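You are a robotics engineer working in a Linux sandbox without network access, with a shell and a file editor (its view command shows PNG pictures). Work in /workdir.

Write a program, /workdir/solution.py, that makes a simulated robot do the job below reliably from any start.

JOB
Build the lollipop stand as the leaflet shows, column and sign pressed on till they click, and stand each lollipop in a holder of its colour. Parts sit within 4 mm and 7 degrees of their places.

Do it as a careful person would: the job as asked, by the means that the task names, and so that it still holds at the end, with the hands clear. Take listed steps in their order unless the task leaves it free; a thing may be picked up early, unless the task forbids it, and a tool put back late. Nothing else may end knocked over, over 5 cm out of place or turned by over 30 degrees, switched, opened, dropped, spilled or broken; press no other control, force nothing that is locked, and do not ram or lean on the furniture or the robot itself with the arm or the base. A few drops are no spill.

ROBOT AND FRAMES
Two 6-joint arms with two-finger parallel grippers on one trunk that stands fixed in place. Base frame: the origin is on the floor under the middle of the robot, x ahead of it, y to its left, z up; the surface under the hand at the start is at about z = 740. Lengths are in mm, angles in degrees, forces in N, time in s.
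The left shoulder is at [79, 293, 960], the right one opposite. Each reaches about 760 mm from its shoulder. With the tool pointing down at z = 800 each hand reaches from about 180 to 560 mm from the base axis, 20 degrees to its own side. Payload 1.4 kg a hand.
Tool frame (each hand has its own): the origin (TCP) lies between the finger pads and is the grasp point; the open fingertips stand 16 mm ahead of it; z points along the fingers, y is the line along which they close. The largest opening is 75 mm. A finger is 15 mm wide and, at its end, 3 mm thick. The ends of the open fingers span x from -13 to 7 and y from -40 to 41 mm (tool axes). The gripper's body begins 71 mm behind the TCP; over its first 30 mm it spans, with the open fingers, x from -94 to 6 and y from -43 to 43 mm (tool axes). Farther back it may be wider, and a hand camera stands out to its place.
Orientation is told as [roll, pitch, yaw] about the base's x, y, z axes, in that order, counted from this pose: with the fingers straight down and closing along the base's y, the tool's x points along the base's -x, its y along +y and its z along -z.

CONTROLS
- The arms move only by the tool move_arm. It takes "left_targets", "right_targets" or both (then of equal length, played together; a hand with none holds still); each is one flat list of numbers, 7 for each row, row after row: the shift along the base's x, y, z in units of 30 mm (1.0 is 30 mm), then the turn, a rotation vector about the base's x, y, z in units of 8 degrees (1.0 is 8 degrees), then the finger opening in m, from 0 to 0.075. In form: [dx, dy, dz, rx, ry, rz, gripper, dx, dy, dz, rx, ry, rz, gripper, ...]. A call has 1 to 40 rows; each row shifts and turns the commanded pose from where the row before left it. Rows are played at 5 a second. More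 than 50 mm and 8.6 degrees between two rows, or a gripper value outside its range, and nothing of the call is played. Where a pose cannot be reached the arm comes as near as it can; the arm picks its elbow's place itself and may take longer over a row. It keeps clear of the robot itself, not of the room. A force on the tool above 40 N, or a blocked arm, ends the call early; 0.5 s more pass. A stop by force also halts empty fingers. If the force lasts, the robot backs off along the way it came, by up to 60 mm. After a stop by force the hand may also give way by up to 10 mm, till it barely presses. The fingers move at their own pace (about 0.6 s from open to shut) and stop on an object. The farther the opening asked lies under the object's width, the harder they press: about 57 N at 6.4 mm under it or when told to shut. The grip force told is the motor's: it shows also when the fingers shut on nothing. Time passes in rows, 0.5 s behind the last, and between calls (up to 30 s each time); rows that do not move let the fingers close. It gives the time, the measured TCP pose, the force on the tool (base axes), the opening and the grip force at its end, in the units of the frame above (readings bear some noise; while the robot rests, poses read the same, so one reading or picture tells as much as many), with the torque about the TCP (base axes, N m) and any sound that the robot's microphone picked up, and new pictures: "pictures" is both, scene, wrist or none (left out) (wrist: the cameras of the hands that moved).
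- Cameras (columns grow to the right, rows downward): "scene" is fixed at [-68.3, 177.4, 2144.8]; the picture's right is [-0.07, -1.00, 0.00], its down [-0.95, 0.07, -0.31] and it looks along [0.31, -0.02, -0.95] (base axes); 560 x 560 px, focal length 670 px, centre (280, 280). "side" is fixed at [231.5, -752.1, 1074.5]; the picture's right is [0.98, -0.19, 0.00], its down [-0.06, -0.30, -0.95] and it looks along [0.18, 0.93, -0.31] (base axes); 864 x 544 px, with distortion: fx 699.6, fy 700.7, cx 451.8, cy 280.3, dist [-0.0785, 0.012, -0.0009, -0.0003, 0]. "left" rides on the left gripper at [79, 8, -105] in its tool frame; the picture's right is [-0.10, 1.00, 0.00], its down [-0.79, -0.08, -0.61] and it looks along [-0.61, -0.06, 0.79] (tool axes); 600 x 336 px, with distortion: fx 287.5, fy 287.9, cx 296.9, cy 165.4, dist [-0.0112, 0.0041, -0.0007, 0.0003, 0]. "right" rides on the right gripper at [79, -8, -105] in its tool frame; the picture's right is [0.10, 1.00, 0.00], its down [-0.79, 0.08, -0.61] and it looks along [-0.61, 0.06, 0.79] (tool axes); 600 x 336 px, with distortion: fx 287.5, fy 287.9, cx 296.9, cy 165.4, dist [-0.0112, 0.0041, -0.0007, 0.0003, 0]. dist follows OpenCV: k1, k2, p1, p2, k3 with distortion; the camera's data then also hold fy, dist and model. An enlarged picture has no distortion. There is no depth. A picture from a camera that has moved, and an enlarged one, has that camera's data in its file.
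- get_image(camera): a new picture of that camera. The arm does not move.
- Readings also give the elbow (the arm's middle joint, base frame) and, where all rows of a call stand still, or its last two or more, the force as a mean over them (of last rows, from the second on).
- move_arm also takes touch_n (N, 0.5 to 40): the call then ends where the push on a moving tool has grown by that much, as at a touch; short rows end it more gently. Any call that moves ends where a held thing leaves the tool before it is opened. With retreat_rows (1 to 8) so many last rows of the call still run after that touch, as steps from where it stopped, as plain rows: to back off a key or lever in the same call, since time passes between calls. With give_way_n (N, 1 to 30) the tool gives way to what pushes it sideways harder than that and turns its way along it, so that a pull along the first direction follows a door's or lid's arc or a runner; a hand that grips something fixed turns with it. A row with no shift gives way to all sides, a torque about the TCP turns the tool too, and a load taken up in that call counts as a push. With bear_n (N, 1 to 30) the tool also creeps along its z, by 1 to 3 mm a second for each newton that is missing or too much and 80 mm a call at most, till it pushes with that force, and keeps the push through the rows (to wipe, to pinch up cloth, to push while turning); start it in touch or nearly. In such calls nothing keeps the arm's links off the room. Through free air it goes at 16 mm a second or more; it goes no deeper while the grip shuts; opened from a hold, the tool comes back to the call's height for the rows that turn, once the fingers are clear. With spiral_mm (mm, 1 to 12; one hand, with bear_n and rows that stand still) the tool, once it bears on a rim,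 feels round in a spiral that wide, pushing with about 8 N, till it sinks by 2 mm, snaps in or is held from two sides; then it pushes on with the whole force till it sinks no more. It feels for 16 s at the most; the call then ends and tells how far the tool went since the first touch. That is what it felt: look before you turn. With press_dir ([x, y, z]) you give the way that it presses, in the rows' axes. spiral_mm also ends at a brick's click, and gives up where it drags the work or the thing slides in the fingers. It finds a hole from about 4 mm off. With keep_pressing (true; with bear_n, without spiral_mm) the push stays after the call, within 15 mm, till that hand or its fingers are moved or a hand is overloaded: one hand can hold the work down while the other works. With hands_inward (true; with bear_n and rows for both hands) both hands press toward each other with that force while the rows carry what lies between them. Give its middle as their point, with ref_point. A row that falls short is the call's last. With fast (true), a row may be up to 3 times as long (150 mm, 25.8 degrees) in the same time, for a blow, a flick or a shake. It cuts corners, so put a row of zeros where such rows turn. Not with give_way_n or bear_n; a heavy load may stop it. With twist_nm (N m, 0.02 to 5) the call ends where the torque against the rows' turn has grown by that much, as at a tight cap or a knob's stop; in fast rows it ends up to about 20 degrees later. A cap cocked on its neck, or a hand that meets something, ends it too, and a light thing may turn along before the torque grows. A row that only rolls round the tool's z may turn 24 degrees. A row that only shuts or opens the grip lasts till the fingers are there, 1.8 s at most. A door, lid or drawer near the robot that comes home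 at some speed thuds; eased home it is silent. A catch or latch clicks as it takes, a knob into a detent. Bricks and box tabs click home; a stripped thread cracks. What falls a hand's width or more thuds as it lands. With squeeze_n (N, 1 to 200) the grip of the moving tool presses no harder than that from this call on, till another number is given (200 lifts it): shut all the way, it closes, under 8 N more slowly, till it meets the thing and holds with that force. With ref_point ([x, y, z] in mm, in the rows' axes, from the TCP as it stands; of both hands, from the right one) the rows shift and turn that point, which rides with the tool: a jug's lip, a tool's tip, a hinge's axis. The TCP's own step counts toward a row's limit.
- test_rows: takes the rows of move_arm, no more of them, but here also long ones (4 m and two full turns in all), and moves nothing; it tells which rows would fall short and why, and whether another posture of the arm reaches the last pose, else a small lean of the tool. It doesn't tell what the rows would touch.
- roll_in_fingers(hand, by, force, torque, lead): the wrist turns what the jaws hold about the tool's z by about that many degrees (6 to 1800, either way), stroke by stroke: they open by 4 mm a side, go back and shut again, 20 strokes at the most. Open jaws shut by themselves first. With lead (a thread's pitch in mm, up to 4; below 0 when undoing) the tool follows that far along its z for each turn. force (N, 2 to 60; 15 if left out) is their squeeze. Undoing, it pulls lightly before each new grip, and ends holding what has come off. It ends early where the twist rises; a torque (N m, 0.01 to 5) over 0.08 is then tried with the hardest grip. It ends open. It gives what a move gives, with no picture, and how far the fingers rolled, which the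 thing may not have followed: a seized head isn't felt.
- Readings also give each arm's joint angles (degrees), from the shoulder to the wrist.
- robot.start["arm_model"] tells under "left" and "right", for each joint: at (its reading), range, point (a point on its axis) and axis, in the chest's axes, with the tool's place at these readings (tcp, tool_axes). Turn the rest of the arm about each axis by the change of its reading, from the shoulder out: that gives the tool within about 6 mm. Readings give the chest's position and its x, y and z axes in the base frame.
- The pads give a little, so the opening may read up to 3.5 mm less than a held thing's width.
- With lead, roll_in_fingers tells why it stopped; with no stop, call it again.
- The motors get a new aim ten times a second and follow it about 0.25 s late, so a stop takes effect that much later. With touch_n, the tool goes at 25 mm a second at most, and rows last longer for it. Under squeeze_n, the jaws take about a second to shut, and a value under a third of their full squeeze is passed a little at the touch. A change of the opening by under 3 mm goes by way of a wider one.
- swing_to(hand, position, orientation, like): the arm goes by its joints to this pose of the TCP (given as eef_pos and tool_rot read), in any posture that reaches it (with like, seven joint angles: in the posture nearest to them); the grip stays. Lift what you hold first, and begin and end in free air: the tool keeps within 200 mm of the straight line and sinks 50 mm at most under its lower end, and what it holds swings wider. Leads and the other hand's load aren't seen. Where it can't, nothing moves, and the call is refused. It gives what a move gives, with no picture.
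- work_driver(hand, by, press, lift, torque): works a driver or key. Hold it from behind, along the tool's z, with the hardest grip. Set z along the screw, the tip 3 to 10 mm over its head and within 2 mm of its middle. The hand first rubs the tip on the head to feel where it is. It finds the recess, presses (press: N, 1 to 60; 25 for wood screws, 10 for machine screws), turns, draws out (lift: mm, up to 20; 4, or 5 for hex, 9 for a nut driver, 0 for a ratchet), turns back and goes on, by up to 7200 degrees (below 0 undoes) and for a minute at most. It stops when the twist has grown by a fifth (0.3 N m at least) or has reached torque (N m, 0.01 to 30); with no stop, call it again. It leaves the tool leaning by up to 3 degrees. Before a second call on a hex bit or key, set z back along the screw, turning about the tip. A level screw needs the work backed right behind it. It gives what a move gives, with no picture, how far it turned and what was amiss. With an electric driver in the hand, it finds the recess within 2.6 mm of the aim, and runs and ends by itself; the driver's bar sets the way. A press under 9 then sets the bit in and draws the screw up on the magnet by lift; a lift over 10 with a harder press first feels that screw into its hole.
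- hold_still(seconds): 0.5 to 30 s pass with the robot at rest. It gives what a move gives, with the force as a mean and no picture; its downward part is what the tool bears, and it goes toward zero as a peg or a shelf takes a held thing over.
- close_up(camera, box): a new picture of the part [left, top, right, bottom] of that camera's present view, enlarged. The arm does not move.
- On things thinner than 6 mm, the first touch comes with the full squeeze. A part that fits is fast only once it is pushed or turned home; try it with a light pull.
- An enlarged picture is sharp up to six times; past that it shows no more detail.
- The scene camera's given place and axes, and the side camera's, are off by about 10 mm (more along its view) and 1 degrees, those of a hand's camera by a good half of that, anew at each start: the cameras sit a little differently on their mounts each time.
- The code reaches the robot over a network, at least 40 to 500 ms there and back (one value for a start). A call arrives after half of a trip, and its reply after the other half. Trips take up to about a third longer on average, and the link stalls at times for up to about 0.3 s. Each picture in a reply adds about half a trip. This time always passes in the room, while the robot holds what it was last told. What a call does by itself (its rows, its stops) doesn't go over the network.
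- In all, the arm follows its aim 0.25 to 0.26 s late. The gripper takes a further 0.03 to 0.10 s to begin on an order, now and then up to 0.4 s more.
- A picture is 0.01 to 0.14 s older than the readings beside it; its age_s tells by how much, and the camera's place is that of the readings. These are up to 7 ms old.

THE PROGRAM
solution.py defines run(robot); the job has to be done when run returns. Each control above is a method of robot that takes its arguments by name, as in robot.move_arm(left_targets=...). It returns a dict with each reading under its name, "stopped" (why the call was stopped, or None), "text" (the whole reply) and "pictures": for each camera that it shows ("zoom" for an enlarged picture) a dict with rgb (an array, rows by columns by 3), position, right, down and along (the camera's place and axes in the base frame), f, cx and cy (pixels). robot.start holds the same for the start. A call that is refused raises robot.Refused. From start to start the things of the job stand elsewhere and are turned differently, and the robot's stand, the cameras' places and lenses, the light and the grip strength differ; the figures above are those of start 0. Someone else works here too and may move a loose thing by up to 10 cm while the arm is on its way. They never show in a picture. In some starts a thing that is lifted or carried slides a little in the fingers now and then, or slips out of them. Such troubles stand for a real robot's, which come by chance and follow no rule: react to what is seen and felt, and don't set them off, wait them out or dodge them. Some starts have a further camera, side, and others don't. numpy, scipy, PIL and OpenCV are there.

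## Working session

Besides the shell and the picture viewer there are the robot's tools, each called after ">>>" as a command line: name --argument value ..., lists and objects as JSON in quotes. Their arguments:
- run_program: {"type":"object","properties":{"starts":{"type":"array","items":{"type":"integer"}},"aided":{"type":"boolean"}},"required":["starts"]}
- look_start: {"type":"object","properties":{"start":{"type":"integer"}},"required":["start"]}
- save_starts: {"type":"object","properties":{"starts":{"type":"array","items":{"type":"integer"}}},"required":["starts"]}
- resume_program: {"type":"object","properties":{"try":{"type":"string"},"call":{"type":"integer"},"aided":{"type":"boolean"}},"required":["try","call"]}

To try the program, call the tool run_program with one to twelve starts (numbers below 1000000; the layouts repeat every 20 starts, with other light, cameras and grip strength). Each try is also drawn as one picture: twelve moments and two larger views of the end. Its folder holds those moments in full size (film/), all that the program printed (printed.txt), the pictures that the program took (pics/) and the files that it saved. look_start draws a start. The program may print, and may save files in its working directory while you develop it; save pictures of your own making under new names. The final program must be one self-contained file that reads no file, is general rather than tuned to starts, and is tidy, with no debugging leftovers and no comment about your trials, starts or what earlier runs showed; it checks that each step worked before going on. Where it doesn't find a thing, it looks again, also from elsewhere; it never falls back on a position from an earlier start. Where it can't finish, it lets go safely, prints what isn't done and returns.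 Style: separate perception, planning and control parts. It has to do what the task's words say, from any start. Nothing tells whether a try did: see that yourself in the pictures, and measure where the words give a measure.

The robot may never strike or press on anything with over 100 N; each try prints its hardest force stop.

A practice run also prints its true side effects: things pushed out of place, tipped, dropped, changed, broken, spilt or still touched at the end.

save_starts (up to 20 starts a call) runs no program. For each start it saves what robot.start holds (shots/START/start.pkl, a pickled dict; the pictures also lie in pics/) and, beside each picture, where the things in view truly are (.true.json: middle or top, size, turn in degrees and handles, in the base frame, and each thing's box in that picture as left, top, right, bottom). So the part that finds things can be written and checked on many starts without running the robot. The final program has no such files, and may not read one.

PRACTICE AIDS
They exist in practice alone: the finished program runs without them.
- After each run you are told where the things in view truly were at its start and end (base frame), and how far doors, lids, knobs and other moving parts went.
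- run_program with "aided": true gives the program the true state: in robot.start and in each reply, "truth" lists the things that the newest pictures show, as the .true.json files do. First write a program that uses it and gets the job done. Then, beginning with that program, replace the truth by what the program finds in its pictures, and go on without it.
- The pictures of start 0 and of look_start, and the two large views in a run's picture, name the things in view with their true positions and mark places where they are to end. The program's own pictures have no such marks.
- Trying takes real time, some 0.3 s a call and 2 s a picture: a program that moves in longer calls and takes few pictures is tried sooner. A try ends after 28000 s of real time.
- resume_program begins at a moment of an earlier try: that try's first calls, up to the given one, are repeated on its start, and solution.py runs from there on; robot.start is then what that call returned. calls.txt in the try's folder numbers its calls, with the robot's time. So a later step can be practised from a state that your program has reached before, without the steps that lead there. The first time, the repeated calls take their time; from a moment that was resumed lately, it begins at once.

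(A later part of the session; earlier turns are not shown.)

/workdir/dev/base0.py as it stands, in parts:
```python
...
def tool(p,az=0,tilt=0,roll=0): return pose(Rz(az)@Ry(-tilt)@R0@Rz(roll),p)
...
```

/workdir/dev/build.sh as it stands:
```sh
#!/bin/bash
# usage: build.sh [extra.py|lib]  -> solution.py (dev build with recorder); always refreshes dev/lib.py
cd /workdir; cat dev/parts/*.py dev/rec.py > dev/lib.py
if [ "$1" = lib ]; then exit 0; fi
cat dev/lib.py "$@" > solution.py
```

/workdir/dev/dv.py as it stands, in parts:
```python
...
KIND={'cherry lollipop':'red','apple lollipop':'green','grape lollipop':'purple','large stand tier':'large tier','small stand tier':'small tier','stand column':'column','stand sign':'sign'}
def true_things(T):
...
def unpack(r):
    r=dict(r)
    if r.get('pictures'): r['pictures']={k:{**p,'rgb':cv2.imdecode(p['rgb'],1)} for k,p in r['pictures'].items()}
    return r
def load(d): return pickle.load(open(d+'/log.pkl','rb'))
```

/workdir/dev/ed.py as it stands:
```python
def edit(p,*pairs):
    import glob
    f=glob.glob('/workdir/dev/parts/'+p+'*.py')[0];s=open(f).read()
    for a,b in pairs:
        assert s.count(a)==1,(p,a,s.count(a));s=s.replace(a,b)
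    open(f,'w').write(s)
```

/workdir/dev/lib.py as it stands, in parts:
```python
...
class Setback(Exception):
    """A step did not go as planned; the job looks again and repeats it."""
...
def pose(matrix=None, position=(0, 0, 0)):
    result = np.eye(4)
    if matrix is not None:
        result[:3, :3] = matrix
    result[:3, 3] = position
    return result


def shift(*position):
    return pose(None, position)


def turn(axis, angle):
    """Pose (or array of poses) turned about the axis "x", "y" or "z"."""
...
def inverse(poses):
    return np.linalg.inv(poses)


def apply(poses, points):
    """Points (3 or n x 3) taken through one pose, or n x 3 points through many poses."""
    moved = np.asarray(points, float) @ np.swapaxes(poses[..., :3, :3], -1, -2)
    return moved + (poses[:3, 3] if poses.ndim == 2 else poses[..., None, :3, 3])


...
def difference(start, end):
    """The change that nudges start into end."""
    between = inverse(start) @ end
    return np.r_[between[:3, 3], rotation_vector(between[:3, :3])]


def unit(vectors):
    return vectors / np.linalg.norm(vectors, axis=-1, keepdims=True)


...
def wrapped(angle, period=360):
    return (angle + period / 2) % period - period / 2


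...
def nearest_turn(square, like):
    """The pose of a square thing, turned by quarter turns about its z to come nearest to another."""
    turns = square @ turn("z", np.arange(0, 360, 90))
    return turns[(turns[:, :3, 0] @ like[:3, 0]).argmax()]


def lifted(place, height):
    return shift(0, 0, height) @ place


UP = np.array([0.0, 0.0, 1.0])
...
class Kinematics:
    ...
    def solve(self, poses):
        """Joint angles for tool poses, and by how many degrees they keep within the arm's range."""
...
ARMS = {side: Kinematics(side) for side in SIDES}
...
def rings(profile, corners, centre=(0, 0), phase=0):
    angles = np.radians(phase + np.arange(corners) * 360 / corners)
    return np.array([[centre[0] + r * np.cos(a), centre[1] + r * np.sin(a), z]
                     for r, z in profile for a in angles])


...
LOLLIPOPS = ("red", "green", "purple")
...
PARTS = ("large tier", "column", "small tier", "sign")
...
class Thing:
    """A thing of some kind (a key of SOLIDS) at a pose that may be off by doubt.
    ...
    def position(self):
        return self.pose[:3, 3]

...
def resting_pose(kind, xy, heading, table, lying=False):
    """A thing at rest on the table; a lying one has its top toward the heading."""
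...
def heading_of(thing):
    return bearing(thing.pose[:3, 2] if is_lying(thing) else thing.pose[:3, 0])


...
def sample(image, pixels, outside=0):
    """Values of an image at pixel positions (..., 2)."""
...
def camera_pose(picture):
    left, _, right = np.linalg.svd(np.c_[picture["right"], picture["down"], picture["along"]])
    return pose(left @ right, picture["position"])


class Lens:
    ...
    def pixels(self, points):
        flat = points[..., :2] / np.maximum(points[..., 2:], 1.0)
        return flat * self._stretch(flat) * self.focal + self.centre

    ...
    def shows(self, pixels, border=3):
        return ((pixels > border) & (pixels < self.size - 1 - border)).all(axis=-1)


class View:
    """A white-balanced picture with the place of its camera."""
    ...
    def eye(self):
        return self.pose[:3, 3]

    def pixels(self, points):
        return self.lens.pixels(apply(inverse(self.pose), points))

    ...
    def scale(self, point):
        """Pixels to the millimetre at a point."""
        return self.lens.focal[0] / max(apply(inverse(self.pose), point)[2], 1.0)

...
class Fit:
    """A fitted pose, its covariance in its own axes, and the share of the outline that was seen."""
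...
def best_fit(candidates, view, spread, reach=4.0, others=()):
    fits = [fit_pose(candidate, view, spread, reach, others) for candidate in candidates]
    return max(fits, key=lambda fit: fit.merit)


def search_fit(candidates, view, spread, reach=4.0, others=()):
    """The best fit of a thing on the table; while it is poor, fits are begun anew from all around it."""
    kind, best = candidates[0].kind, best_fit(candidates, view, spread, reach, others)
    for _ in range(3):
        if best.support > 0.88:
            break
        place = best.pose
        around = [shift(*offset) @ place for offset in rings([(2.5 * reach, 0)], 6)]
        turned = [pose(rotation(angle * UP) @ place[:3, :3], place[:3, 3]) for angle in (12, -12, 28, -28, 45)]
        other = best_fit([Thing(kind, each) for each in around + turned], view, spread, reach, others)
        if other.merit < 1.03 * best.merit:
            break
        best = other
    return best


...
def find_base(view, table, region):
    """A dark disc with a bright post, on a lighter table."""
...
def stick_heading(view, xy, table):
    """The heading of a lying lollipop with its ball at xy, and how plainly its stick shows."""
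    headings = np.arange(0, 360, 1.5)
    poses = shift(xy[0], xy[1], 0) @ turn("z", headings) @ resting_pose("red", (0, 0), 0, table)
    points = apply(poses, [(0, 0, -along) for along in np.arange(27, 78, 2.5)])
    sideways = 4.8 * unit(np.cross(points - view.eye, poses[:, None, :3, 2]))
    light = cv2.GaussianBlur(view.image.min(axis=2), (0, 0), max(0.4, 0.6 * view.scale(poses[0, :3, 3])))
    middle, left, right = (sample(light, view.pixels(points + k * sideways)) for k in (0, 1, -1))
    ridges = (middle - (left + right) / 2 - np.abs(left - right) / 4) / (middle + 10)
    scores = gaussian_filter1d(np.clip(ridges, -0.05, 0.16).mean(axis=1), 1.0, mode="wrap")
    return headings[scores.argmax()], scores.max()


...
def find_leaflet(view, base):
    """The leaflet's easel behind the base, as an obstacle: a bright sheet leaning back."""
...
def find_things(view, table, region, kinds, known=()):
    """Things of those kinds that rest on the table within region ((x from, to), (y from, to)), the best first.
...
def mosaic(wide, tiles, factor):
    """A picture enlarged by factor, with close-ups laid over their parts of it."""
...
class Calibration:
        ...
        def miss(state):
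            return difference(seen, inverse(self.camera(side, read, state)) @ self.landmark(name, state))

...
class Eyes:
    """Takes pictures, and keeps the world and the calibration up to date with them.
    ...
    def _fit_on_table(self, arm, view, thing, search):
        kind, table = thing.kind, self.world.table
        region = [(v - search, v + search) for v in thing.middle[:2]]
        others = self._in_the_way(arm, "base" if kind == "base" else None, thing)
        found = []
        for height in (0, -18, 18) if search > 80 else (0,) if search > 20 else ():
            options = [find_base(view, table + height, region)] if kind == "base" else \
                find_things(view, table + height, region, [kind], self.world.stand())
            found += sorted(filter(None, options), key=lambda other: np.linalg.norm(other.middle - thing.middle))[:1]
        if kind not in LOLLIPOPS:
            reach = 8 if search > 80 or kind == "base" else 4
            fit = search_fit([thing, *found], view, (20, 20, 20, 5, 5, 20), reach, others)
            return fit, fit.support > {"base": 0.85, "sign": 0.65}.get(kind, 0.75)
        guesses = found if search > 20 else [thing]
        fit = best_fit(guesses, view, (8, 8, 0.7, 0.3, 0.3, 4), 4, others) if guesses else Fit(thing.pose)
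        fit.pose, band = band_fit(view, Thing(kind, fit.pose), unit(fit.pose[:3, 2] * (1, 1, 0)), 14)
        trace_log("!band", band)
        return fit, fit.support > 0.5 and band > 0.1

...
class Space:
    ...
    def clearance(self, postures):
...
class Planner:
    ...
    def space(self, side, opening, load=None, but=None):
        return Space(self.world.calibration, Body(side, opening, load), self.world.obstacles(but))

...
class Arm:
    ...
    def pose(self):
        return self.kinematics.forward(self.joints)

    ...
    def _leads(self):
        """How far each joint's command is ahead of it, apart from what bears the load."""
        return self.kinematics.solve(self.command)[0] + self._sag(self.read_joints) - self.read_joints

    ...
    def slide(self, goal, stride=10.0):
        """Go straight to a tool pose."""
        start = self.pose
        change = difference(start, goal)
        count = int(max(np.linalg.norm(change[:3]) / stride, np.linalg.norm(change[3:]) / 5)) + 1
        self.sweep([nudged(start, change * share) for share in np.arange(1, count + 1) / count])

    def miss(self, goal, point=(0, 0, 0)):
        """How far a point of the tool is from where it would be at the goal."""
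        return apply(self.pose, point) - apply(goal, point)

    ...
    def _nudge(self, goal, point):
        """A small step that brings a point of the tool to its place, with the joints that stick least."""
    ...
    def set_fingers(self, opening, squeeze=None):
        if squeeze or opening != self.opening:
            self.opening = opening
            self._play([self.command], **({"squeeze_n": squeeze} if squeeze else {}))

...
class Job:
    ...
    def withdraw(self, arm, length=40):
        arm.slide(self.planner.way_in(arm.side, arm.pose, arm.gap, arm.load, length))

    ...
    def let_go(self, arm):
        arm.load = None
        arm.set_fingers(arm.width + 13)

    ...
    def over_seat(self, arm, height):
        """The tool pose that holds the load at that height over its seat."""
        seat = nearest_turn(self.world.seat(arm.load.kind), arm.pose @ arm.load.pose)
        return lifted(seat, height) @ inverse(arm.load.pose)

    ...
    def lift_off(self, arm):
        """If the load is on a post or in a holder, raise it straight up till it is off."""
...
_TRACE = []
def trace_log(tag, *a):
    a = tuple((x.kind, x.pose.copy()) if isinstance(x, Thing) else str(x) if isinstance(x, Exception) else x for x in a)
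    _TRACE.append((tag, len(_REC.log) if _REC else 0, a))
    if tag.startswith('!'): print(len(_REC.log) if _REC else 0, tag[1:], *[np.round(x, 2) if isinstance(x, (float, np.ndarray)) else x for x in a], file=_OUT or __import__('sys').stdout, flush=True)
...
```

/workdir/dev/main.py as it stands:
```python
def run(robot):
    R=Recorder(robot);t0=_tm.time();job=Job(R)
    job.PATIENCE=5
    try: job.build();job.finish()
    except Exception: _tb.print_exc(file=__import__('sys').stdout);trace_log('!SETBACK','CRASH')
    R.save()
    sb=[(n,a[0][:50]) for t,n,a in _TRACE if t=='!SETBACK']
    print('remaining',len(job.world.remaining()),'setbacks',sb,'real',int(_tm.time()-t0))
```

View /workdir/view/a.png

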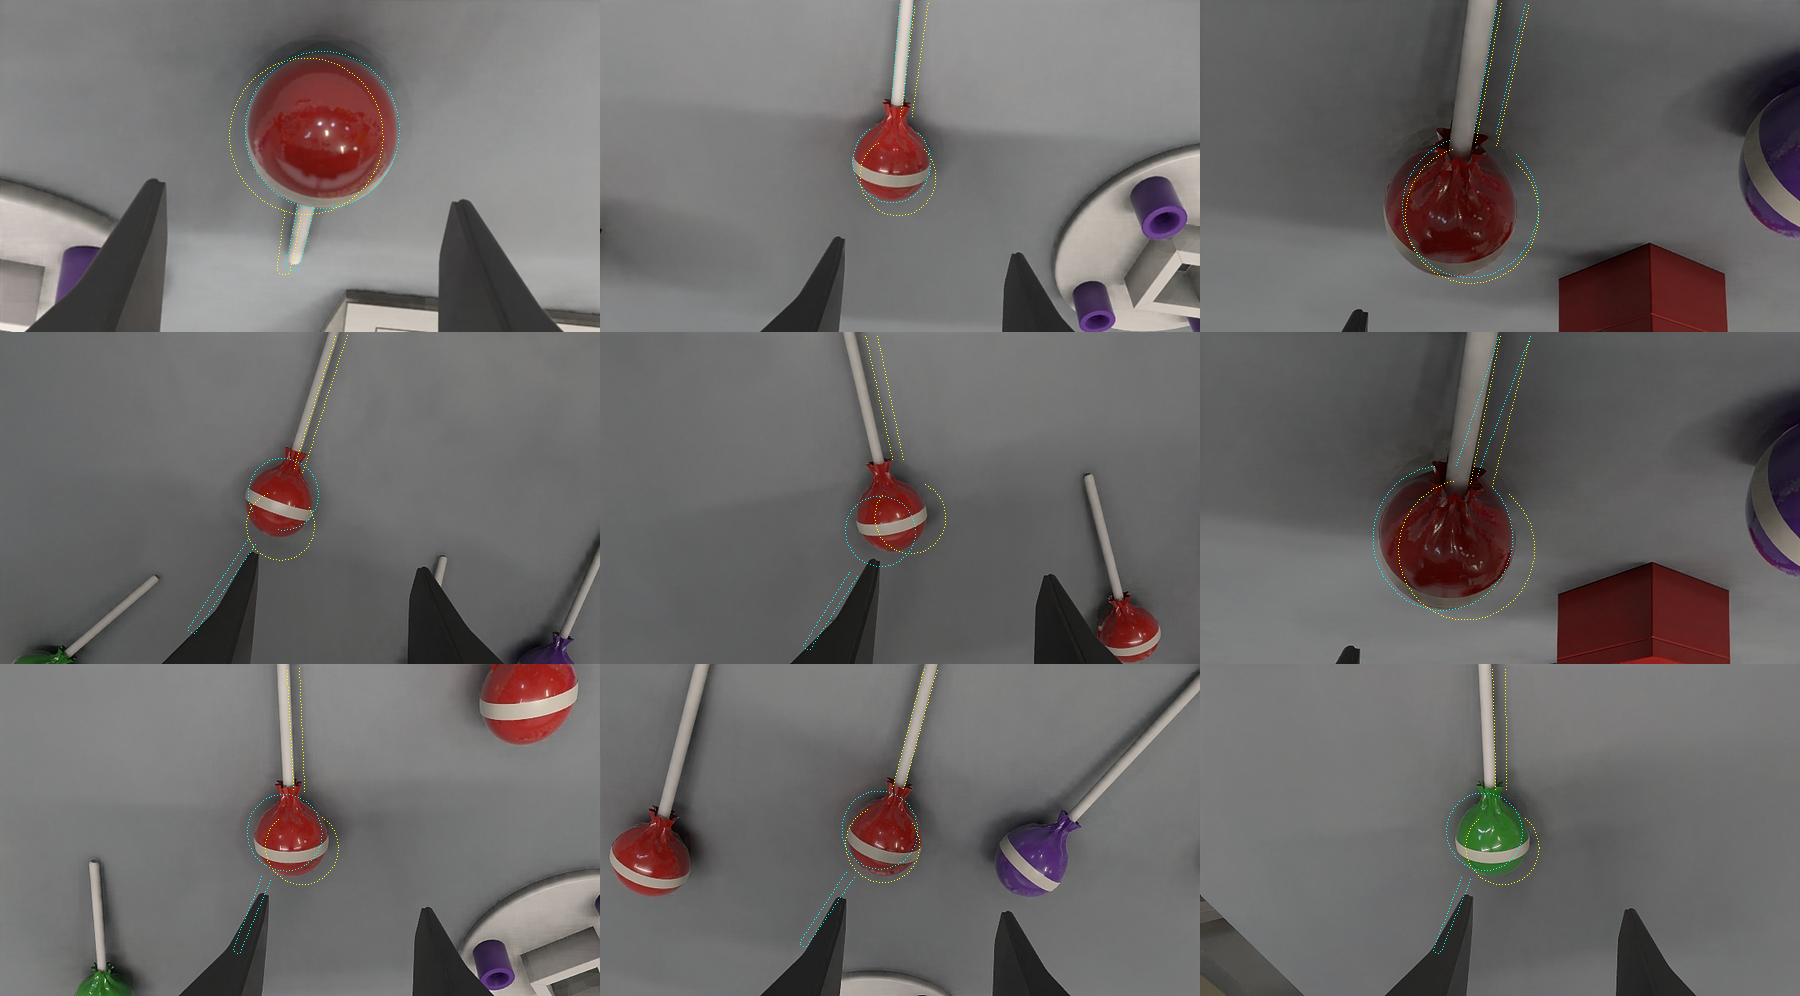

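```bash
cd /workdir/dev; python - <<'E'
from ed import edit
edit('20',("""    middle, left, right = (sample(light, view.pixels(points + k * sideways)) for k in (0, 1, -1))
    ridges = (middle - (left + right) / 2 - np.abs(left - right) / 4) / (middle + 10)
    scores = gaussian_filter1d(np.clip(ridges, -0.05, 0.16).mean(axis=1), 1.0, mode="wrap")
""","""    middle, *flanks = (sample(light, view.pixels(points + k * sideways)) for k in (0, 1, -1))
    steps, shown = np.clip((middle - flanks) / (middle + 10), -0.07, 0.2), view.lens.shows(view.pixels(points))
    ridges = shown * (steps.mean(axis=0) + steps.min(axis=0)) / 2
    scores = gaussian_filter1d(ridges.sum(axis=1) / np.maximum(shown.sum(axis=1), 12), 1.0, mode="wrap")
"""),
("""        around = [shift(*offset) @ place for offset in rings([(2.5 * reach, 0)], 6)]""",
"""        around = [shift(*offset) @ place for offset in rings([(2.5 * reach, 0), (1.2 * reach, 0)], 6)]"""))
edit('28',("""        guesses = found if search > 20 else [thing]
        fit = best_fit(guesses, view, (8, 8, 0.7, 0.3, 0.3, 4), 4, others) if guesses else Fit(thing.pose)
""","""        moved = [Thing(kind, pose(thing.pose[:3, :3], other.position)) for other in found]
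        fit = search_fit([thing, *found, *moved], view, (8, 8, 0.7, 0.3, 0.3, 4), 4, others)
"""))
E
cd ..; dev/build.sh lib; python dev/x/l3.py t34:153 t34:190 t34:242 t34:287 t37:231 t37:242 t37:408 t25:130 t22:213; grep -l "find_things" dev/x/*.py; head -30 dev/x/f1.py
```

```text
016_start22 213 15 old 0.55 68 new True 0.86 103 [ 4.9  0.6 -2.7] -0.1
016_start25 130 60.0 old 0.53 32 new True 0.85 63 [ 0.5 -0.2 -0.7] -0.2
016_start34 153 15 old 0.3 36 new True 0.81 85 [ 0.1 -4.   0.2] 0.0
016_start34 190 60.0 old 0.41 13 new True 0.9 74 [ 4.  -0.6 -0.1] -165.2
016_start34 242 60.0 old 0.61 20 new True 0.89 73 [-5.   5.6 -0.1] -138.3
016_start34 287 15 old 0.44 50 new True 0.82 90 [0.1 0.7 0. ] 5.8
016_start37 231 60.0 old 0.28 15 new True 0.89 72 [ 3.1  2.  -0.1] -158.9
016_start37 242 60.0 old 0.2 15 new True 0.87 73 [ 2.5  3.1 -0.1] -165.5
016_start37 408 60.0 old 0.15 8 new True 0.83 68 [ 4.   1.8 -0.1] -158.9
44.324607849121094
dev/x/t1.py
import pickle,numpy as np,cv2,sys
np.set_printoptions(precision=2,suppress=True,linewidth=220,sign=' ')
im=np.full((900,1500,3),255,np.uint8)
for r,s in enumerate((0,19,6)):
    D=pickle.load(open(f'runs/008_start{s}/log.pkl','rb'));T=D['trace']
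    S=[(a[0][-1],a[1]) for t,n,a in T if t=='stair'];c=np.array([x[0] for x in S]);q=np.array([x[1] for x in S])
    for j in range(6):
        o=np.array([125+250*j,150+300*r]);cv2.line(im,tuple(o+[-120,120]),tuple(o+[120,-120]),(200,200,200))
        P=(o+np.c_[c[:,j],-q[:,j]]*55).astype(np.int32);cv2.polylines(im,[P],False,(255,0,0))
        for p in P: cv2.circle(im,tuple(map(int,p)),2,(0,0,255),-1)
    R=np.array([a[0][-1]-a[1] for t,n,a in T if t=='ramp']).reshape(9,2,2,6)
    if s!=6:
      for k,(A,n) in enumerate([(A,n) for A in (1,2,4) for n in (1,3,8)]):
        if A>1: print(s,A,n,'half',(R[k,:,0]-R[k,:,1]).mean(0)/2,'mid',R[k].mean((0,1)),'rep',np.abs(R[k,0]-R[k,1]).mean(0))
    R=np.array([a[0][-1]-a[1] for t,n,a in T if t=='dither']).reshape(3,8,6)
    for k in range(3): print(s,'dither',R[k].mean(0),R[k].std(0))
cv2.imwrite('view/a.png',im)
```

View /workdir/view/a.png

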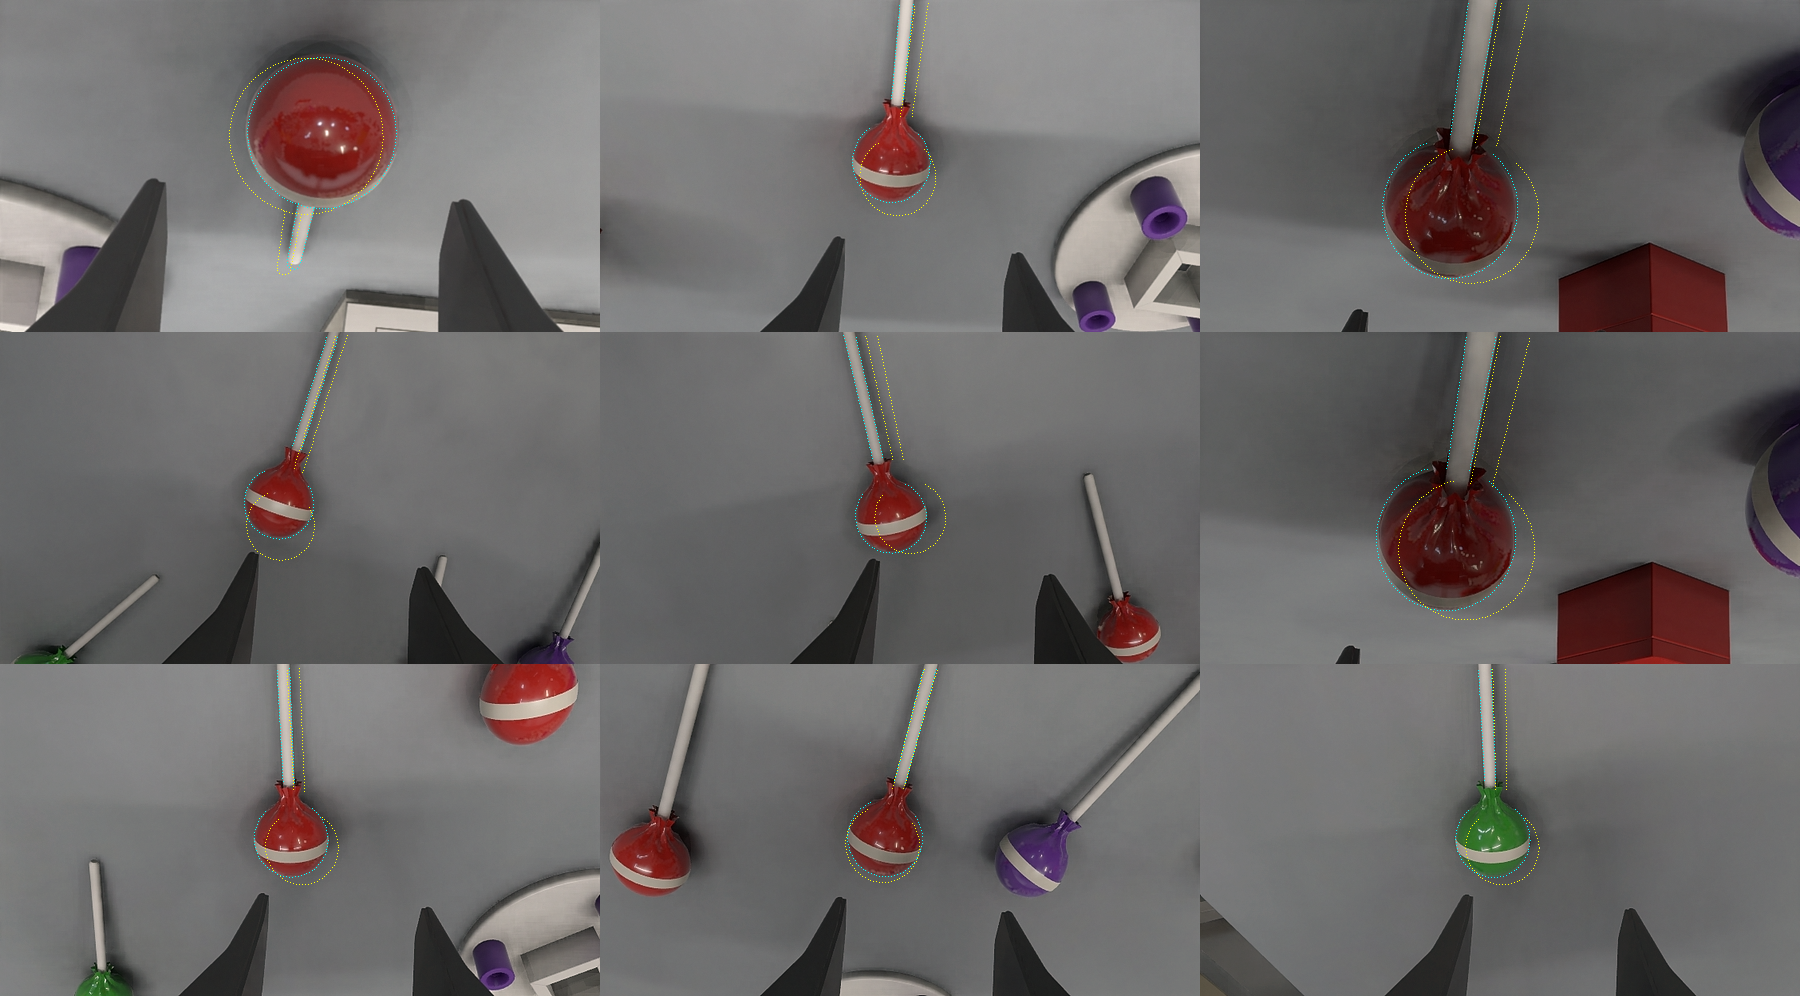

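```bash
cd /workdir/dev; python - <<'E'
from ed import edit
edit('20',("def search_fit(candidates, view, spread, reach=4.0, others=()):","def search_fit(candidates, view, spread, reach=4.0, others=(), enough=0.88):"),
("""    \"\"\"The best fit of a thing on the table; while it is poor, fits are begun anew from all around it.\"\"\"""",
"""    \"\"\"The best fit of a thing on the table; till its support is enough, fits are begun anew from all around it.\"\"\""""),
("if best.support > 0.88:","if best.support > enough:"))
edit('28',("view, (8, 8, 0.7, 0.3, 0.3, 4), 4, others)","view, (8, 8, 0.7, 0.3, 0.3, 4), 4, others, 0.75)"))
E
cd ..; dev/build.sh lib; cat dev/x/t1.py; (timeout 570 python dev/x/l3.py > /tmp/l3.txt 2>&1 &) ; sleep 420; cat /tmp/l3.txt | head -70
```

```text
import sys; sys.path.insert(0,'/workdir/dev')
from dv import *
import lib
ims=[];REG=((130,860),(-640,760));bases={}
for arg in sys.argv[1:]:
    s=int(arg.strip('m'))
    if 'm' in arg:
        D=load(f'runs/008_start{s}');P=[next(iter(unpack(r)['pictures'].values())) for n,k,r in D['log'] if n in('get_image','close_up')];p=mosaic(P[0],P[1:],2)
    else: p=pickle.load(open(f'shots/{s}/start.pkl','rb'))['pictures']['scene']
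    v=View(p,camera_pose(p));t0=time.time()
    T=true_things(json.load(open(f'shots/{s}/pics/000_scene.true.json'))['things'])
    b=find_base(v,740,REG);L=find_leaflet(v,b) if b else None;F=find_things(v,740,REG,PARTS+LOLLIPOPS,[x for x in (b,L) if x]);S=[x[1] for x in lib._TRACE[-1][2][0]]
    E=[];bad=[];used=set();good=[];off=[]
    for f,sc in zip(F,S):
        c=min([t for t in T if t.kind==f.kind] or T,key=lambda t:np.linalg.norm(t.position-f.position));d=np.linalg.norm(c.position-f.position)
        a=wrapped(heading_of(f)-heading_of(c),360 if f.kind in LOLLIPOPS else 90)
        if d>50 or (abs(a)>9 and f.kind not in('sign','column')) or (f.kind in PARTS and is_lying(f)): bad.append((f.kind[:3],sc,*map(int,f.position[:2]),int(d),int(a)))
        if d<50: used.add(id(c));E.append(d);good.append((f.kind,sc));off.append(f.position-c.position)
    if b: bases[s]=(b.position-np.median(off,0),shift(*-np.median(off,0))@L.pose)
    print(arg,'base',b and bases[s][0][:2].round(),'err',int(np.median(E)),'parts',[x[1] for x in good if x[0] in PARTS],'pop',min(x[1] for x in good if x[0] in LOLLIPOPS),'bad',bad,'miss',[t.kind[:3] for t in T if id(t) not in used],round(time.time()-t0,1))
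    ims.append(draw(v,F+[x for x in (b,L) if x]))
if len(bases)>15: pickle.dump(bases,open('dev/bases.pkl','wb'))
mont(ims[-3:],3,scale=.55)
015_start0 100 60.0 old 0.71 55 new True 0.89 81 [ 1.4  0.2 -1.8] -0.2
015_start0 167 60.0 old 0.69 51 new True 0.85 74 [ 1.  -0.1 -1.2] -0.0
015_start12 700 60.0 old 0.87 76 new True 0.88 75 [-0.6  0.2  1.4] 0.0
015_start19 115 60.0 old 0.67 48 new True 0.86 74 [ 1.4 -0.1 -1.8] -0.2
015_start19 179 60.0 old 0.88 98 new True 0.93 103 [ 0.1  0.5 -1.8] 0.0
015_start19 196 60.0 old 0.9 90 new True 0.93 93 [ 0.4 -0.3 -1.6] 0.0
015_start19 348 60.0 old 0.9 85 new True 0.9 85 [ 0.4  0.2 -1.6] -0.0
015_start19 380 60.0 old 0.66 53 new True 0.84 76 [ 1.2 -0.4 -1.6] 0.2
015_start7 300 15 old 0.7 75 new True 0.73 78 [-1.5  0.7  0.4] 0.1
015_start7 512 60.0 old 0.67 47 new True 0.88 74 [ 1.2  0.7 -1.8] -0.1
015_start7 796 60.0 old 0.68 54 new True 0.82 74 [-0.6  1.1  1.6] 0.1
016_start22 213 15 old 0.55 68 new True 0.78 94 [ 3.5  0.4 -1.9] -0.1
016_start30 425 60.0 old 0.86 67 new True 0.88 67 [-1.  -0.3  2.1] 0.1
016_start30 462 60.0 old 0.7 46 new True 0.83 67 [-1.7  0.   2.2] -0.2
016_start30 497 60.0 old 0.87 72 new True 0.88 74 [-1.   0.3  2.3] 0.1
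016_start30 529 60.0 old 0.59 41 new True 0.84 67 [-1.7 -0.2  2.3] -0.1
016_start34 104 60.0 old 0.7 49 new True 0.88 72 [-1.9  0.1  2.5] -0.2
016_start34 153 15 old 0.3 36 new True 0.81 85 [ 0.1 -4.   0.2] 0.0
016_start34 166 15 old 0.3 36 new True 0.82 86 [ 0.7 -3.9  0.1] 0.0
016_start34 179 15 old 0.31 38 new True 0.82 89 [-0.2 -4.  -0. ] 0.0
016_start34 190 60.0 old 0.41 13 new True 0.9 74 [ 4.  -0.6 -0.1] -165.2
016_start34 231 15 old 0.29 35 new True 0.82 88 [-0.2 -4.2  0.1] -0.3
016_start34 242 60.0 old 0.61 20 new True 0.89 73 [-5.   5.6 -0.1] -138.3
016_start34 254 15 old 0.31 37 new True 0.8 86 [-1.9 -4.4  0.2] -0.0
016_start34 287 15 old 0.44 50 new True 0.82 90 [0.1 0.7 0. ] 5.8
016_start34 300 15 old 0.32 38 new True 0.78 77 [-1.9 -4.4  0.2] -0.0
016_start37 231 60.0 old 0.28 15 new True 0.89 72 [ 3.1  2.  -0.1] -158.9
016_start37 242 60.0 old 0.2 15 new True 0.87 73 [ 2.5  3.1 -0.1] -165.5
016_start37 408 60.0 old 0.15 8 new True 0.83 68 [ 4.   1.8 -0.1] -158.9
016_start37 602 60.0 old 0.87 74 new True 0.9 75 [-1.1  0.3  2.1] 0.1
016_start37 639 60.0 old 0.65 51 new True 0.84 74 [-1.6 -0.5  2.1] -0.1
231.61584973335266
```

```bash
cd /workdir; cp dev/bases.pkl /tmp/bases.bak; (python dev/x/t1.py $(seq 0 9) > /tmp/t1a.txt 2>&1 &); python dev/x/t1.py $(seq 10 19) > /tmp/t1b.txt 2>&1; sleep 5; cat /tmp/t1a.txt /tmp/t1b.txt | cut -c1-220
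```

```text
0 base None err 23 parts [0.74, 0.81] pop 0.9 bad [('red', 0.55, 680, -20, 327, -71)] miss ['sma', 'pur', 'sig'] 2.2
1 base [428. 117.] err 11 parts [0.98, 0.88, 0.93, 0.88] pop 0.73 bad [('red', 0.73, 318, -266, 13, -71)] miss ['gre', 'pur'] 3.4
2 base [480. 114.] err 12 parts [1.0, 0.88, 1.0, 0.89] pop 0.81 bad [('red', 0.81, 328, -260, 16, -78)] miss [] 3.6
3 base [479. 115.] err 17 parts [0.96, 0.8, 0.69, 0.9] pop 0.83 bad [] miss [] 2.6
4 base [382.  66.] err 24 parts [1.0, 0.84, 1.0, 0.89] pop 0.82 bad [] miss ['red', 'red', 'red', 'pur'] 2.5
5 base [480.  17.] err 23 parts [0.96, 0.85, 1.0, 0.92] pop 0.72 bad [('gre', 0.72, 368, -406, 35, -40)] miss [] 3.0
6 base [379. -26.] err 27 parts [1.0, 0.63, 1.0] pop 0.77 bad [('sig', 0.79, 177, -597, 50, -14), ('gre', 0.77, 412, 410, 21, -102)] miss ['red', 'sig'] 3.0
7 base [526.  66.] err 21 parts [1.0, 0.9, 1.0, 0.9] pop 0.7 bad [('gre', 0.7, 534, -394, 26, -98)] miss ['red', 'gre', 'red', 'pur'] 3.6
8 base [428. 167.] err 16 parts [1.0, 0.75, 0.89] pop 0.93 bad [] miss ['red', 'red', 'pur', 'col'] 3.4
9 base None err 30 parts [1.0, 0.74, 0.6] pop 0.66 bad [('red', 0.74, 588, 64, 220, -20), ('red', 0.57, 568, 74, 212, 25), ('red', 0.56, 514, 8, 127, -114), ('gre', 0.66, 280, 272, 32, -49)] miss ['sma', 'red'] 2.9
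10 base None err 9 parts [1.0, 0.85, 1.0] pop 0.92 bad [('red', 0.52, 706, -136, 318, -123), ('red', 0.32, 572, -298, 216, -142)] miss ['red', 'red', 'gre', 'pur', 'sig'] 2.5
11 base [428.  17.] err 7 parts [1.0, 0.85, 0.98, 0.87] pop 0.91 bad [] miss [] 2.6
12 base [382.  68.] err 18 parts [0.98, 0.87, 0.74] pop 0.94 bad [('red', 0.83, 380, -278, 118, 29)] miss ['red', 'red', 'pur', 'pur', 'sig'] 3.4
13 base [526. 120.] err 13 parts [0.98, 0.86, 1.0, 0.87] pop 0.97 bad [] miss [] 2.7
14 base [478.  64.] err 18 parts [0.99, 0.82, 0.89, 0.87] pop 0.6 bad [('pur', 0.6, 398, -170, 18, 113)] miss [] 2.7
15 base [474. 175.] err 15 parts [0.99, 0.88, 1.0, 0.91] pop 0.9 bad [] miss ['gre', 'pur'] 3.2
16 base [480. -35.] err 18 parts [1.0, 0.9, 0.95, 0.63] pop 0.94 bad [] miss [] 3.0
17 base None err 33 parts [1.0, 0.84, 0.89] pop 0.86 bad [('red', 0.59, 674, -132, 268, -74), ('red', 0.59, 700, -52, 295, -31)] miss ['sma', 'gre', 'red', 'gre'] 2.5
18 base [427.  16.] err 11 parts [0.97, 0.75, 1.0, 0.85] pop 0.74 bad [] miss ['red', 'gre', 'red', 'gre'] 3.5
19 base [393.  29.] err 24 parts [0.73, 0.74, 0.98] pop 0.89 bad [] miss ['red', 'gre', 'gre', 'red', 'gre', 'gre', 'pur', 'pur', 'pur', 'pur', 'sig'] 2.9
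```

```bash
cd /workdir; cat > dev/x/t3.py <<'E'
# scene surveys of earlier runs: found vs truth
import sys; sys.path.insert(0,'/workdir/dev')
from dv import *
import lib
REG=Eyes.REGION
def old(view, xy, table):
    headings = np.arange(0, 360, 1.5)
    poses = shift(xy[0], xy[1], 0) @ turn("z", headings) @ resting_pose("red", (0, 0), 0, table)
    points = apply(poses, [(0, 0, -along) for along in np.arange(27, 78, 2.5)])
    sideways = 4.8 * unit(np.cross(points - view.eye, poses[:, None, :3, 2]))
    light = cv2.GaussianBlur(view.image.min(axis=2), (0, 0), max(0.4, 0.6 * view.scale(poses[0, :3, 3])))
    middle, left, right = (sample(light, view.pixels(points + k * sideways)) for k in (0, 1, -1))
    ridges = (middle - (left + right) / 2 - np.abs(left - right) / 4) / (middle + 10)
    scores = gaussian_filter1d(np.clip(ridges, -0.05, 0.16).mean(axis=1), 1.0, mode="wrap")
    return headings[scores.argmax()], scores.max()
new=lib.stick_heading
for run in sys.argv[1:]:
    D=load(run);P=[];T=None
    for n,k,r in D['log']:
        if n in('get_image','close_up') and k['camera']=='scene':
            P.append(next(iter(unpack(r)['pictures'].values())));T=T or r.get('truth')
        elif P: break
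    f=round(560/(k0[2]-k0[0])) if (k0:=[k['box'] for n,k,r in D['log'] if n=='close_up'][0]) else 2
    p=mosaic(P[0],P[1:],f);v=View(p,camera_pose(p))
    T=T['things'] if isinstance(T,dict) else T
    if isinstance(T,dict): T=next(iter(T.values()))
    T=[t for t in true_things([t for t in T if t['name'] in KIND]) if t.kind in LOLLIPOPS]
    b=find_base(v,740,REG);L=find_leaflet(v,b) if b else None
    for name,fn in (('old',old),('new',new)):
        lib.stick_heading=fn
        F=find_things(v,740,REG,PARTS+LOLLIPOPS,[x for x in (b,L) if x]);S=[x[1] for x in lib._TRACE[-1][2][0]]
        bad=[];used=set();A=[];pl=[]
        for f,sc in zip(F,S):
            if f.kind not in LOLLIPOPS: continue
            c=min([t for t in T if t.kind==f.kind] or T,key=lambda t:np.linalg.norm(t.position-f.position));d=np.linalg.norm(c.position-f.position)
            a=wrapped(heading_of(f)-heading_of(c))
            if d>50 or abs(a)>9: bad.append((f.kind[:3],sc,*map(int,f.position[:2]),int(d),int(a)))
            else: used.add(id(c));A.append(abs(a));pl.append(fn(v,f.position,740)[1])
        print(run[5:],name,len(T),'ang',np.round(max(A),1),'plain',np.round(min(pl),3),'bad',bad,'miss',[t.kind[:3] for t in T if id(t) not in used])
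E
python dev/x/t3.py runs/015* runs/016* 2>&1 | cut -c1-200 | head -40
```

```text
015_start0 old 12 ang 1.5 plain 0.106 bad [] miss []
015_start0 new 12 ang 1.5 plain 0.116 bad [] miss []
015_start12 old 12 ang 2.5 plain 0.106 bad [] miss []
015_start12 new 12 ang 2.5 plain 0.122 bad [] miss []
015_start13 old 12 ang 2.0 plain 0.114 bad [] miss []
015_start13 new 12 ang 2.0 plain 0.134 bad [] miss []
015_start19 old 12 ang 2.0 plain 0.102 bad [] miss []
015_start19 new 12 ang 2.0 plain 0.114 bad [] miss []
015_start3 old 12 ang 2.0 plain 0.115 bad [] miss []
015_start3 new 12 ang 2.0 plain 0.134 bad [] miss []
015_start7 old 12 ang 1.5 plain 0.114 bad [] miss []
015_start7 new 12 ang 1.5 plain 0.135 bad [] miss []
016_start21 old 12 ang 2.5 plain 0.122 bad [] miss []
016_start21 new 12 ang 2.5 plain 0.139 bad [] miss []
016_start22 old 12 ang 1.5 plain 0.121 bad [] miss []
016_start22 new 12 ang 1.5 plain 0.14 bad [] miss []
016_start24 old 12 ang 2.5 plain 0.095 bad [] miss []
016_start24 new 12 ang 2.5 plain 0.107 bad [] miss []
016_start25 old 12 ang 1.0 plain 0.112 bad [] miss []
016_start25 new 12 ang 1.0 plain 0.129 bad [] miss []
016_start29 old 12 ang 2.0 plain 0.117 bad [] miss []
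016_start29 new 12 ang 2.0 plain 0.131 bad [] miss []
016_start30 old 12 ang 1.5 plain 0.115 bad [] miss []
016_start30 new 12 ang 1.5 plain 0.13 bad [] miss []
016_start34 old 12 ang 2.0 plain 0.106 bad [] miss []
016_start34 new 12 ang 2.0 plain 0.122 bad [] miss []
016_start37 old 12 ang 1.5 plain 0.112 bad [] miss []
016_start37 new 12 ang 1.5 plain 0.135 bad [] miss []
```

```bash
cd /workdir/dev; python - <<'E'
from ed import edit
edit('20',("""    scores = gaussian_filter1d(np.sqrt(np.linalg.norm(inside - outside, axis=-1).clip(0, 0.8)).mean(axis=-1), 2, axis=0)
    trace_log("size", depths[scores.max(axis=1).argmax()] - expected)
    return shift(*(0.4 * expected + 0.6 * depths[scores.max(axis=1).argmax()]) * ray) @ place
""","""    steps = np.sqrt(np.linalg.norm(inside - outside, axis=-1).clip(0, 0.8)).mean(axis=-1)
    scores = gaussian_filter1d(steps, 2, axis=0).max(axis=1) - ((depths - expected) / 45) ** 2
    trace_log("size", depths[scores.argmax()] - expected)
    return shift(*(0.35 * expected + 0.65 * depths[scores.argmax()]) * ray) @ place
"""))
edit('28',("""            place, good = fit.pose, fit.support > 0.5
""","""            place, good = fit.pose, fit.support > 0.5
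            if good and fit.covariance[5, 5] > 1:  # Only round parts show, which tell nothing of its turn.
                place = place @ turn("z", -difference(guess.pose, place)[5])
"""))
edit('30',("""        ways = [UP * length, -tool[:3, 2] * length, UP * 85, *(k * 85 * flat for flat in flats for k in (1, -1))]
""","""        ways = [UP * length, -tool[:3, 2] * length, UP * 85, *(k * 85 * flat for flat in flats for k in (1, -1)),
                *rings([(45, 45), (70, 10)], 8)]
"""),
("for thorough, growth, margin in ((False, 0.2, 25), (True, 0.2, 25), (True, 0.06, 12)):",
 "for thorough, growth, margin in ((False, 0.2, 25), (True, 0.2, 25), (True, 0.06, 12), (True, 0.02, 5)):"),
("""    RELAY = 8.0
""",""),
("""    def _varied(self, costs):""","""    @property
    def relay_cost(self):
        \"\"\"The cost of setting a thing down on its way; when a step keeps failing, that is worth a try.\"\"\"
        return -8.0 if self.attempt in (3, 6) else 8.0

    def _varied(self, costs):"""),
("min(onward.values()) + self.RELAY)]","min(onward.values()) + self.relay_cost)]"),
("inserting.min(axis=1) + self.RELAY)","inserting.min(axis=1) + self.relay_cost)"),
("""    def insertion(self, side, holder, held=None, near=None):""",'''    def lowest(self, side, tool, opening, load):
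        """The pose straight under a tool pose at which the load comes to rest on something."""
        tools = np.array([lifted(tool, -drop) for drop in range(0, 600, 2)])
        postures, room = ARMS[side].solve(tools)
        return tools[np.argmax((room < 0) | (self.space(side, opening, load).clearance(postures) < 0))]

    def insertion(self, side, holder, held=None, near=None):'''))
edit('40',("""        \"\"\"Go to a pose and correct till a point of the tool is within tolerance of its place.\"\"\"
        misses = []
""","""        \"\"\"Go to a pose and correct till a point of the tool is within tolerance of its place, or blocked near it.\"\"\"
"""),
("""            misses.append(miss)
            if miss < tolerance + 0.25 * max(tries - 6, 0):
                trace_log("!settle", np.array(misses))
                return
            if miss > 12 or np.abs(self._leads()).max() > 2.5:
                break
            self._nudge(goal, point)
        trace_log("!settle", np.array(misses), self._leads())
        raise Setback(f"the {self.side} arm does not get to its pose")
""","""            if not tolerance + 0.25 * max(tries - 6, 0) < miss < 12 or np.abs(self._leads()).max() > 2.2:
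                break
            self._nudge(goal, point)
        trace_log("!settle", tries, miss, self._leads())
        if miss > tolerance + 2.5:
            raise Setback(f"the {self.side} arm does not get to its pose")
"""))
edit('50',("""    def over_seat(self, arm, height):
        \"\"\"The tool pose that holds the load at that height over its seat.\"\"\"
        seat = nearest_turn(self.world.seat(arm.load.kind), arm.pose @ arm.load.pose)
        return lifted(seat, height) @ inverse(arm.load.pose)
""","""    def over_seat(self, arm, height, offset=np.eye(4)):
        \"\"\"The tool pose that holds the load at that height over its seat.\"\"\"
        seat = nearest_turn(self.world.seat(arm.load.kind), arm.pose @ arm.load.pose)
        return lifted(seat, height) @ offset @ inverse(arm.load.pose)
"""),
("""        for offset in ((0, 0), (0, 0), (1.5, 0), (-1.5, 0), (0, 1.5), (0, -1.5)):
""","""        shifts = [shift(*offset) for offset in rings([(1.5, 0)], 4)]
        for offset in [*turn("z", (0, 0, 3, -3)), *shifts, *turn("z", (6, -6))]:
"""),
("foot, dipped = arm.load.position, shift(*offset, 0) @ self.over_seat(arm, overlap - 9)","foot, dipped = arm.load.position, self.over_seat(arm, overlap - 9, offset)"),
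("""            if arm.miss(dipped, foot)[2] < 4.5:
                return
""","""            if arm.miss(dipped, foot)[2] < 4.5:
                arm.load.pose = arm.load.pose @ inverse(offset)
                return
"""),
("""                self.lift_off(arm)
            elif self.planner.space(arm.side, arm.gap).clearance(arm.joints)[0] < 12:
                arm.set_fingers(max(arm.opening, min(arm.gap + 10, 75)))
                self.withdraw(arm)
""","""                self.lift_off(arm)
            if self.planner.space(arm.side, arm.gap, arm.load).clearance(arm.joints)[0] < 12:
                if not arm.load:
                    arm.set_fingers(max(arm.opening, min(arm.gap + 10, 75)))
                self.withdraw(arm)
"""),
("""                return
            self.planner.attempt += 1""","""                return
            self.planner.attempt += 1
        for arm in self.arms.values():
            with suppress(Setback, self.robot.Refused):
                if arm.load:
                    arm.slide(self.planner.lowest(arm.side, arm.pose, arm.gap, arm.load))
                    self.let_go(arm)
                    self.withdraw(arm)"""))
E
cd ..; dev/build.sh lib; cat dev/x/h10.py; python dev/x/h10.py | tail -22 | cut -c1-200
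```

```text
# replay held fits on the cases with truth
import sys,os; sys.path.insert(0,'/workdir/dev')
from dv import *
import lib
from multiprocessing import Pool
lib._OUT=open(os.devnull,'w')
S=pickle.load(open('/tmp/held.pkl','rb'));TR=pickle.load(open('/tmp/heldtrue.pkl','rb'))
if len(sys.argv)>1: lib.OUTLINE_RADIUS=float(sys.argv[1])
def one(i):
    run,nx,k,p,cam,tool,gap,kind,P,prior=S[i]
    v=View(p,cam);place,good=held_lollipop_fit(v,tool,Thing(kind,prior),10);sz=[x for t,_,x in lib._TRACE if t=='size'][-1][0]
    true=apply(tool,TR[run,k]);mid=apply(place,(0,0,-34));ray=unit(mid-cam[:3,3]);e=true-mid;h=unit(ray*(1,1,0))
    return e@ray,e@h,e[2],e@np.cross(UP,h),sz,good,*apply(inverse(tool),place[:3,3])
if __name__=='__main__':
    I=[i for i,s in enumerate(S) if (s[0],s[2]) in TR]
    out=np.array(Pool(6).map(one,I));print('along horiz z side size good ball');print(out.mean(0));print(out.std(0));print(np.percentile(out[:,0],[0,1,5,95,99,100]))
    print([(S[i][0],S[i][2],o[[0,4]].round(1)) for i,o in zip(I,out) if abs(o[0])>3.5 or not o[5]][:12])
along horiz z side size good ball
[-0.39  0.33  1.01 -0.1   0.08  1.   -1.81  0.07  4.63]
[1.19 1.15 0.76 0.9  2.91 0.06 2.34 0.21 1.58]
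[-8.99 -2.83 -2.18  1.42  2.28  3.57]
[('015_start13', 586, array([3.6, 1.5])), ('015_start3', 409, array([-9., 12.]))]
```

```bash
cd /workdir; cp /tmp/bases.bak dev/bases.pkl; (timeout 560 python dev/x/p1.py $(seq 0 9) > /tmp/p1a.txt 2>&1 &); timeout 560 python dev/x/p1.py $(seq 10 19) > /tmp/p1b.txt 2>&1; sleep 10; cat /tmp/p1a.txt /tmp/p1b.txt | python -c "
import sys,re
for l in sys.stdin:
    print(l[:22].strip(), re.findall(r'\[FAIL[^\]]*\][^\]]*\]?|\S+~\S+ ?\S*\]>\[[^\]]*\]|Error.*',l), 'maxcost', max([float(x) for x in re.findall(r'[RGP][lr]([\d.]+)\+',l)] or [0]), max([float(x) for x in re.findall(r'\+([\d.]+)a',l)] or [0]), re.findall(r'(?:tier|column|sign) [lr]([\d.]+)w',l))
" | cut -c1-260
```

```text
0 [430. 170.] 27s larg ['G~l10[299. 199.]>[320.  60.]'] maxcost 0.2 0.7 ['0.2', '0.3', '1.3', '3.3']
1 [430. 120.] 34s larg ['G~r8[289. 125.]>[320.  30.]', 'P~l9[303. 230.]>[350. 240.]'] maxcost 0.9 0.3 ['0.3', '0.4', '2.8', '2.4']
2 [480. 120.] 23s larg [] maxcost 2.0 0.8 ['0.3', '0.7', '6.0', '3.3']
3 [480. 120.] 27s larg ['G~l12[374. 152.]>[380.  30.]'] maxcost 0.6 1.5 ['0.4', '0.8', '5.6', '3.1']
4 [380.  70.] 54s larg ['R~l9[246. -15.]>[380. 210.]', 'G~r10[243. 134.]>[290. -60.]'] maxcost 0.6 0.5 ['0.2', '0.5', '1.0', '1.0']
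5 [480.  20.] 29s larg [] maxcost 0.2 1.7 ['0.5', '0.8', '1.8', '1.6']
6 [380. -30.] 44s larg [] maxcost 0.4 0.3 ['0.3', '0.4', '0.5', '0.6']
7 [530.  70.] 35s larg [] maxcost 2.7 3.8 ['0.9', '1.3', '5.3', '3.2']
8 [430. 170.] 26s larg [] maxcost 1.7 0.7 ['0.6', '0.3', '0.6', '3.3']
9 [530. 170.] 33s larg [] maxcost 0.7 2.5 ['0.5', '0.4', '1.1', '1.0']
10 [530. 120.] 23s lar [] maxcost 0.5 3.5 ['0.4', '1.3', '1.1', '1.2']
11 [430.  20.] 35s lar [] maxcost 0.2 0.5 ['0.3', '0.4', '0.9', '1.0']
12 [380.  70.] 44s lar ['R~r9[308. -36.]>[290. -60.]'] maxcost 3.9 0.5 ['0.2', '0.4', '0.9', '1.1']
13 [530. 120.] 30s lar ['column~l14[762. 427.]>[520. 270.]'] maxcost 2.2 3.5 ['0.9', '0.5', '6.2', '1.3']
14 [480.  70.] 33s lar ['tier~r14[584. -90.]>[320. 120.]'] maxcost 2.4 1.1 ['0.4', '0.4', '0.8', '1.8']
15 [480. 170.] 19s lar [] maxcost 2.0 0.9 ['0.3', '0.4', '3.1', '3.8']
16 [480. -30.] 42s lar [] maxcost 3.1 1.6 ['1.0', '1.1', '1.2', '1.1']
17 [530.  20.] 30s lar [] maxcost 0.8 5.6 ['0.9', '1.2', '3.0', '1.9']
18 [430.  20.] 44s lar [] maxcost 10.0 0.5 ['0.4', '0.4', '0.9', '1.0']
19 [380.  20.] 52s lar ['P~l9[322. -96.]>[350. 180.]'] maxcost 0.4 0.3 ['0.3', '0.4', '0.6', '0.7']
```

```bash
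cd /workdir; dev/build.sh dev/main.py; rm -rf dev/parts_018; cp -r dev/parts dev/parts_018; python -c "import ast;ast.parse(open('solution.py').read())"; df -h /workdir | tail -1; du -sh runs
```

```text
/dev/vda        252G  4.3G   77G   6% /
2.3G	runs
```

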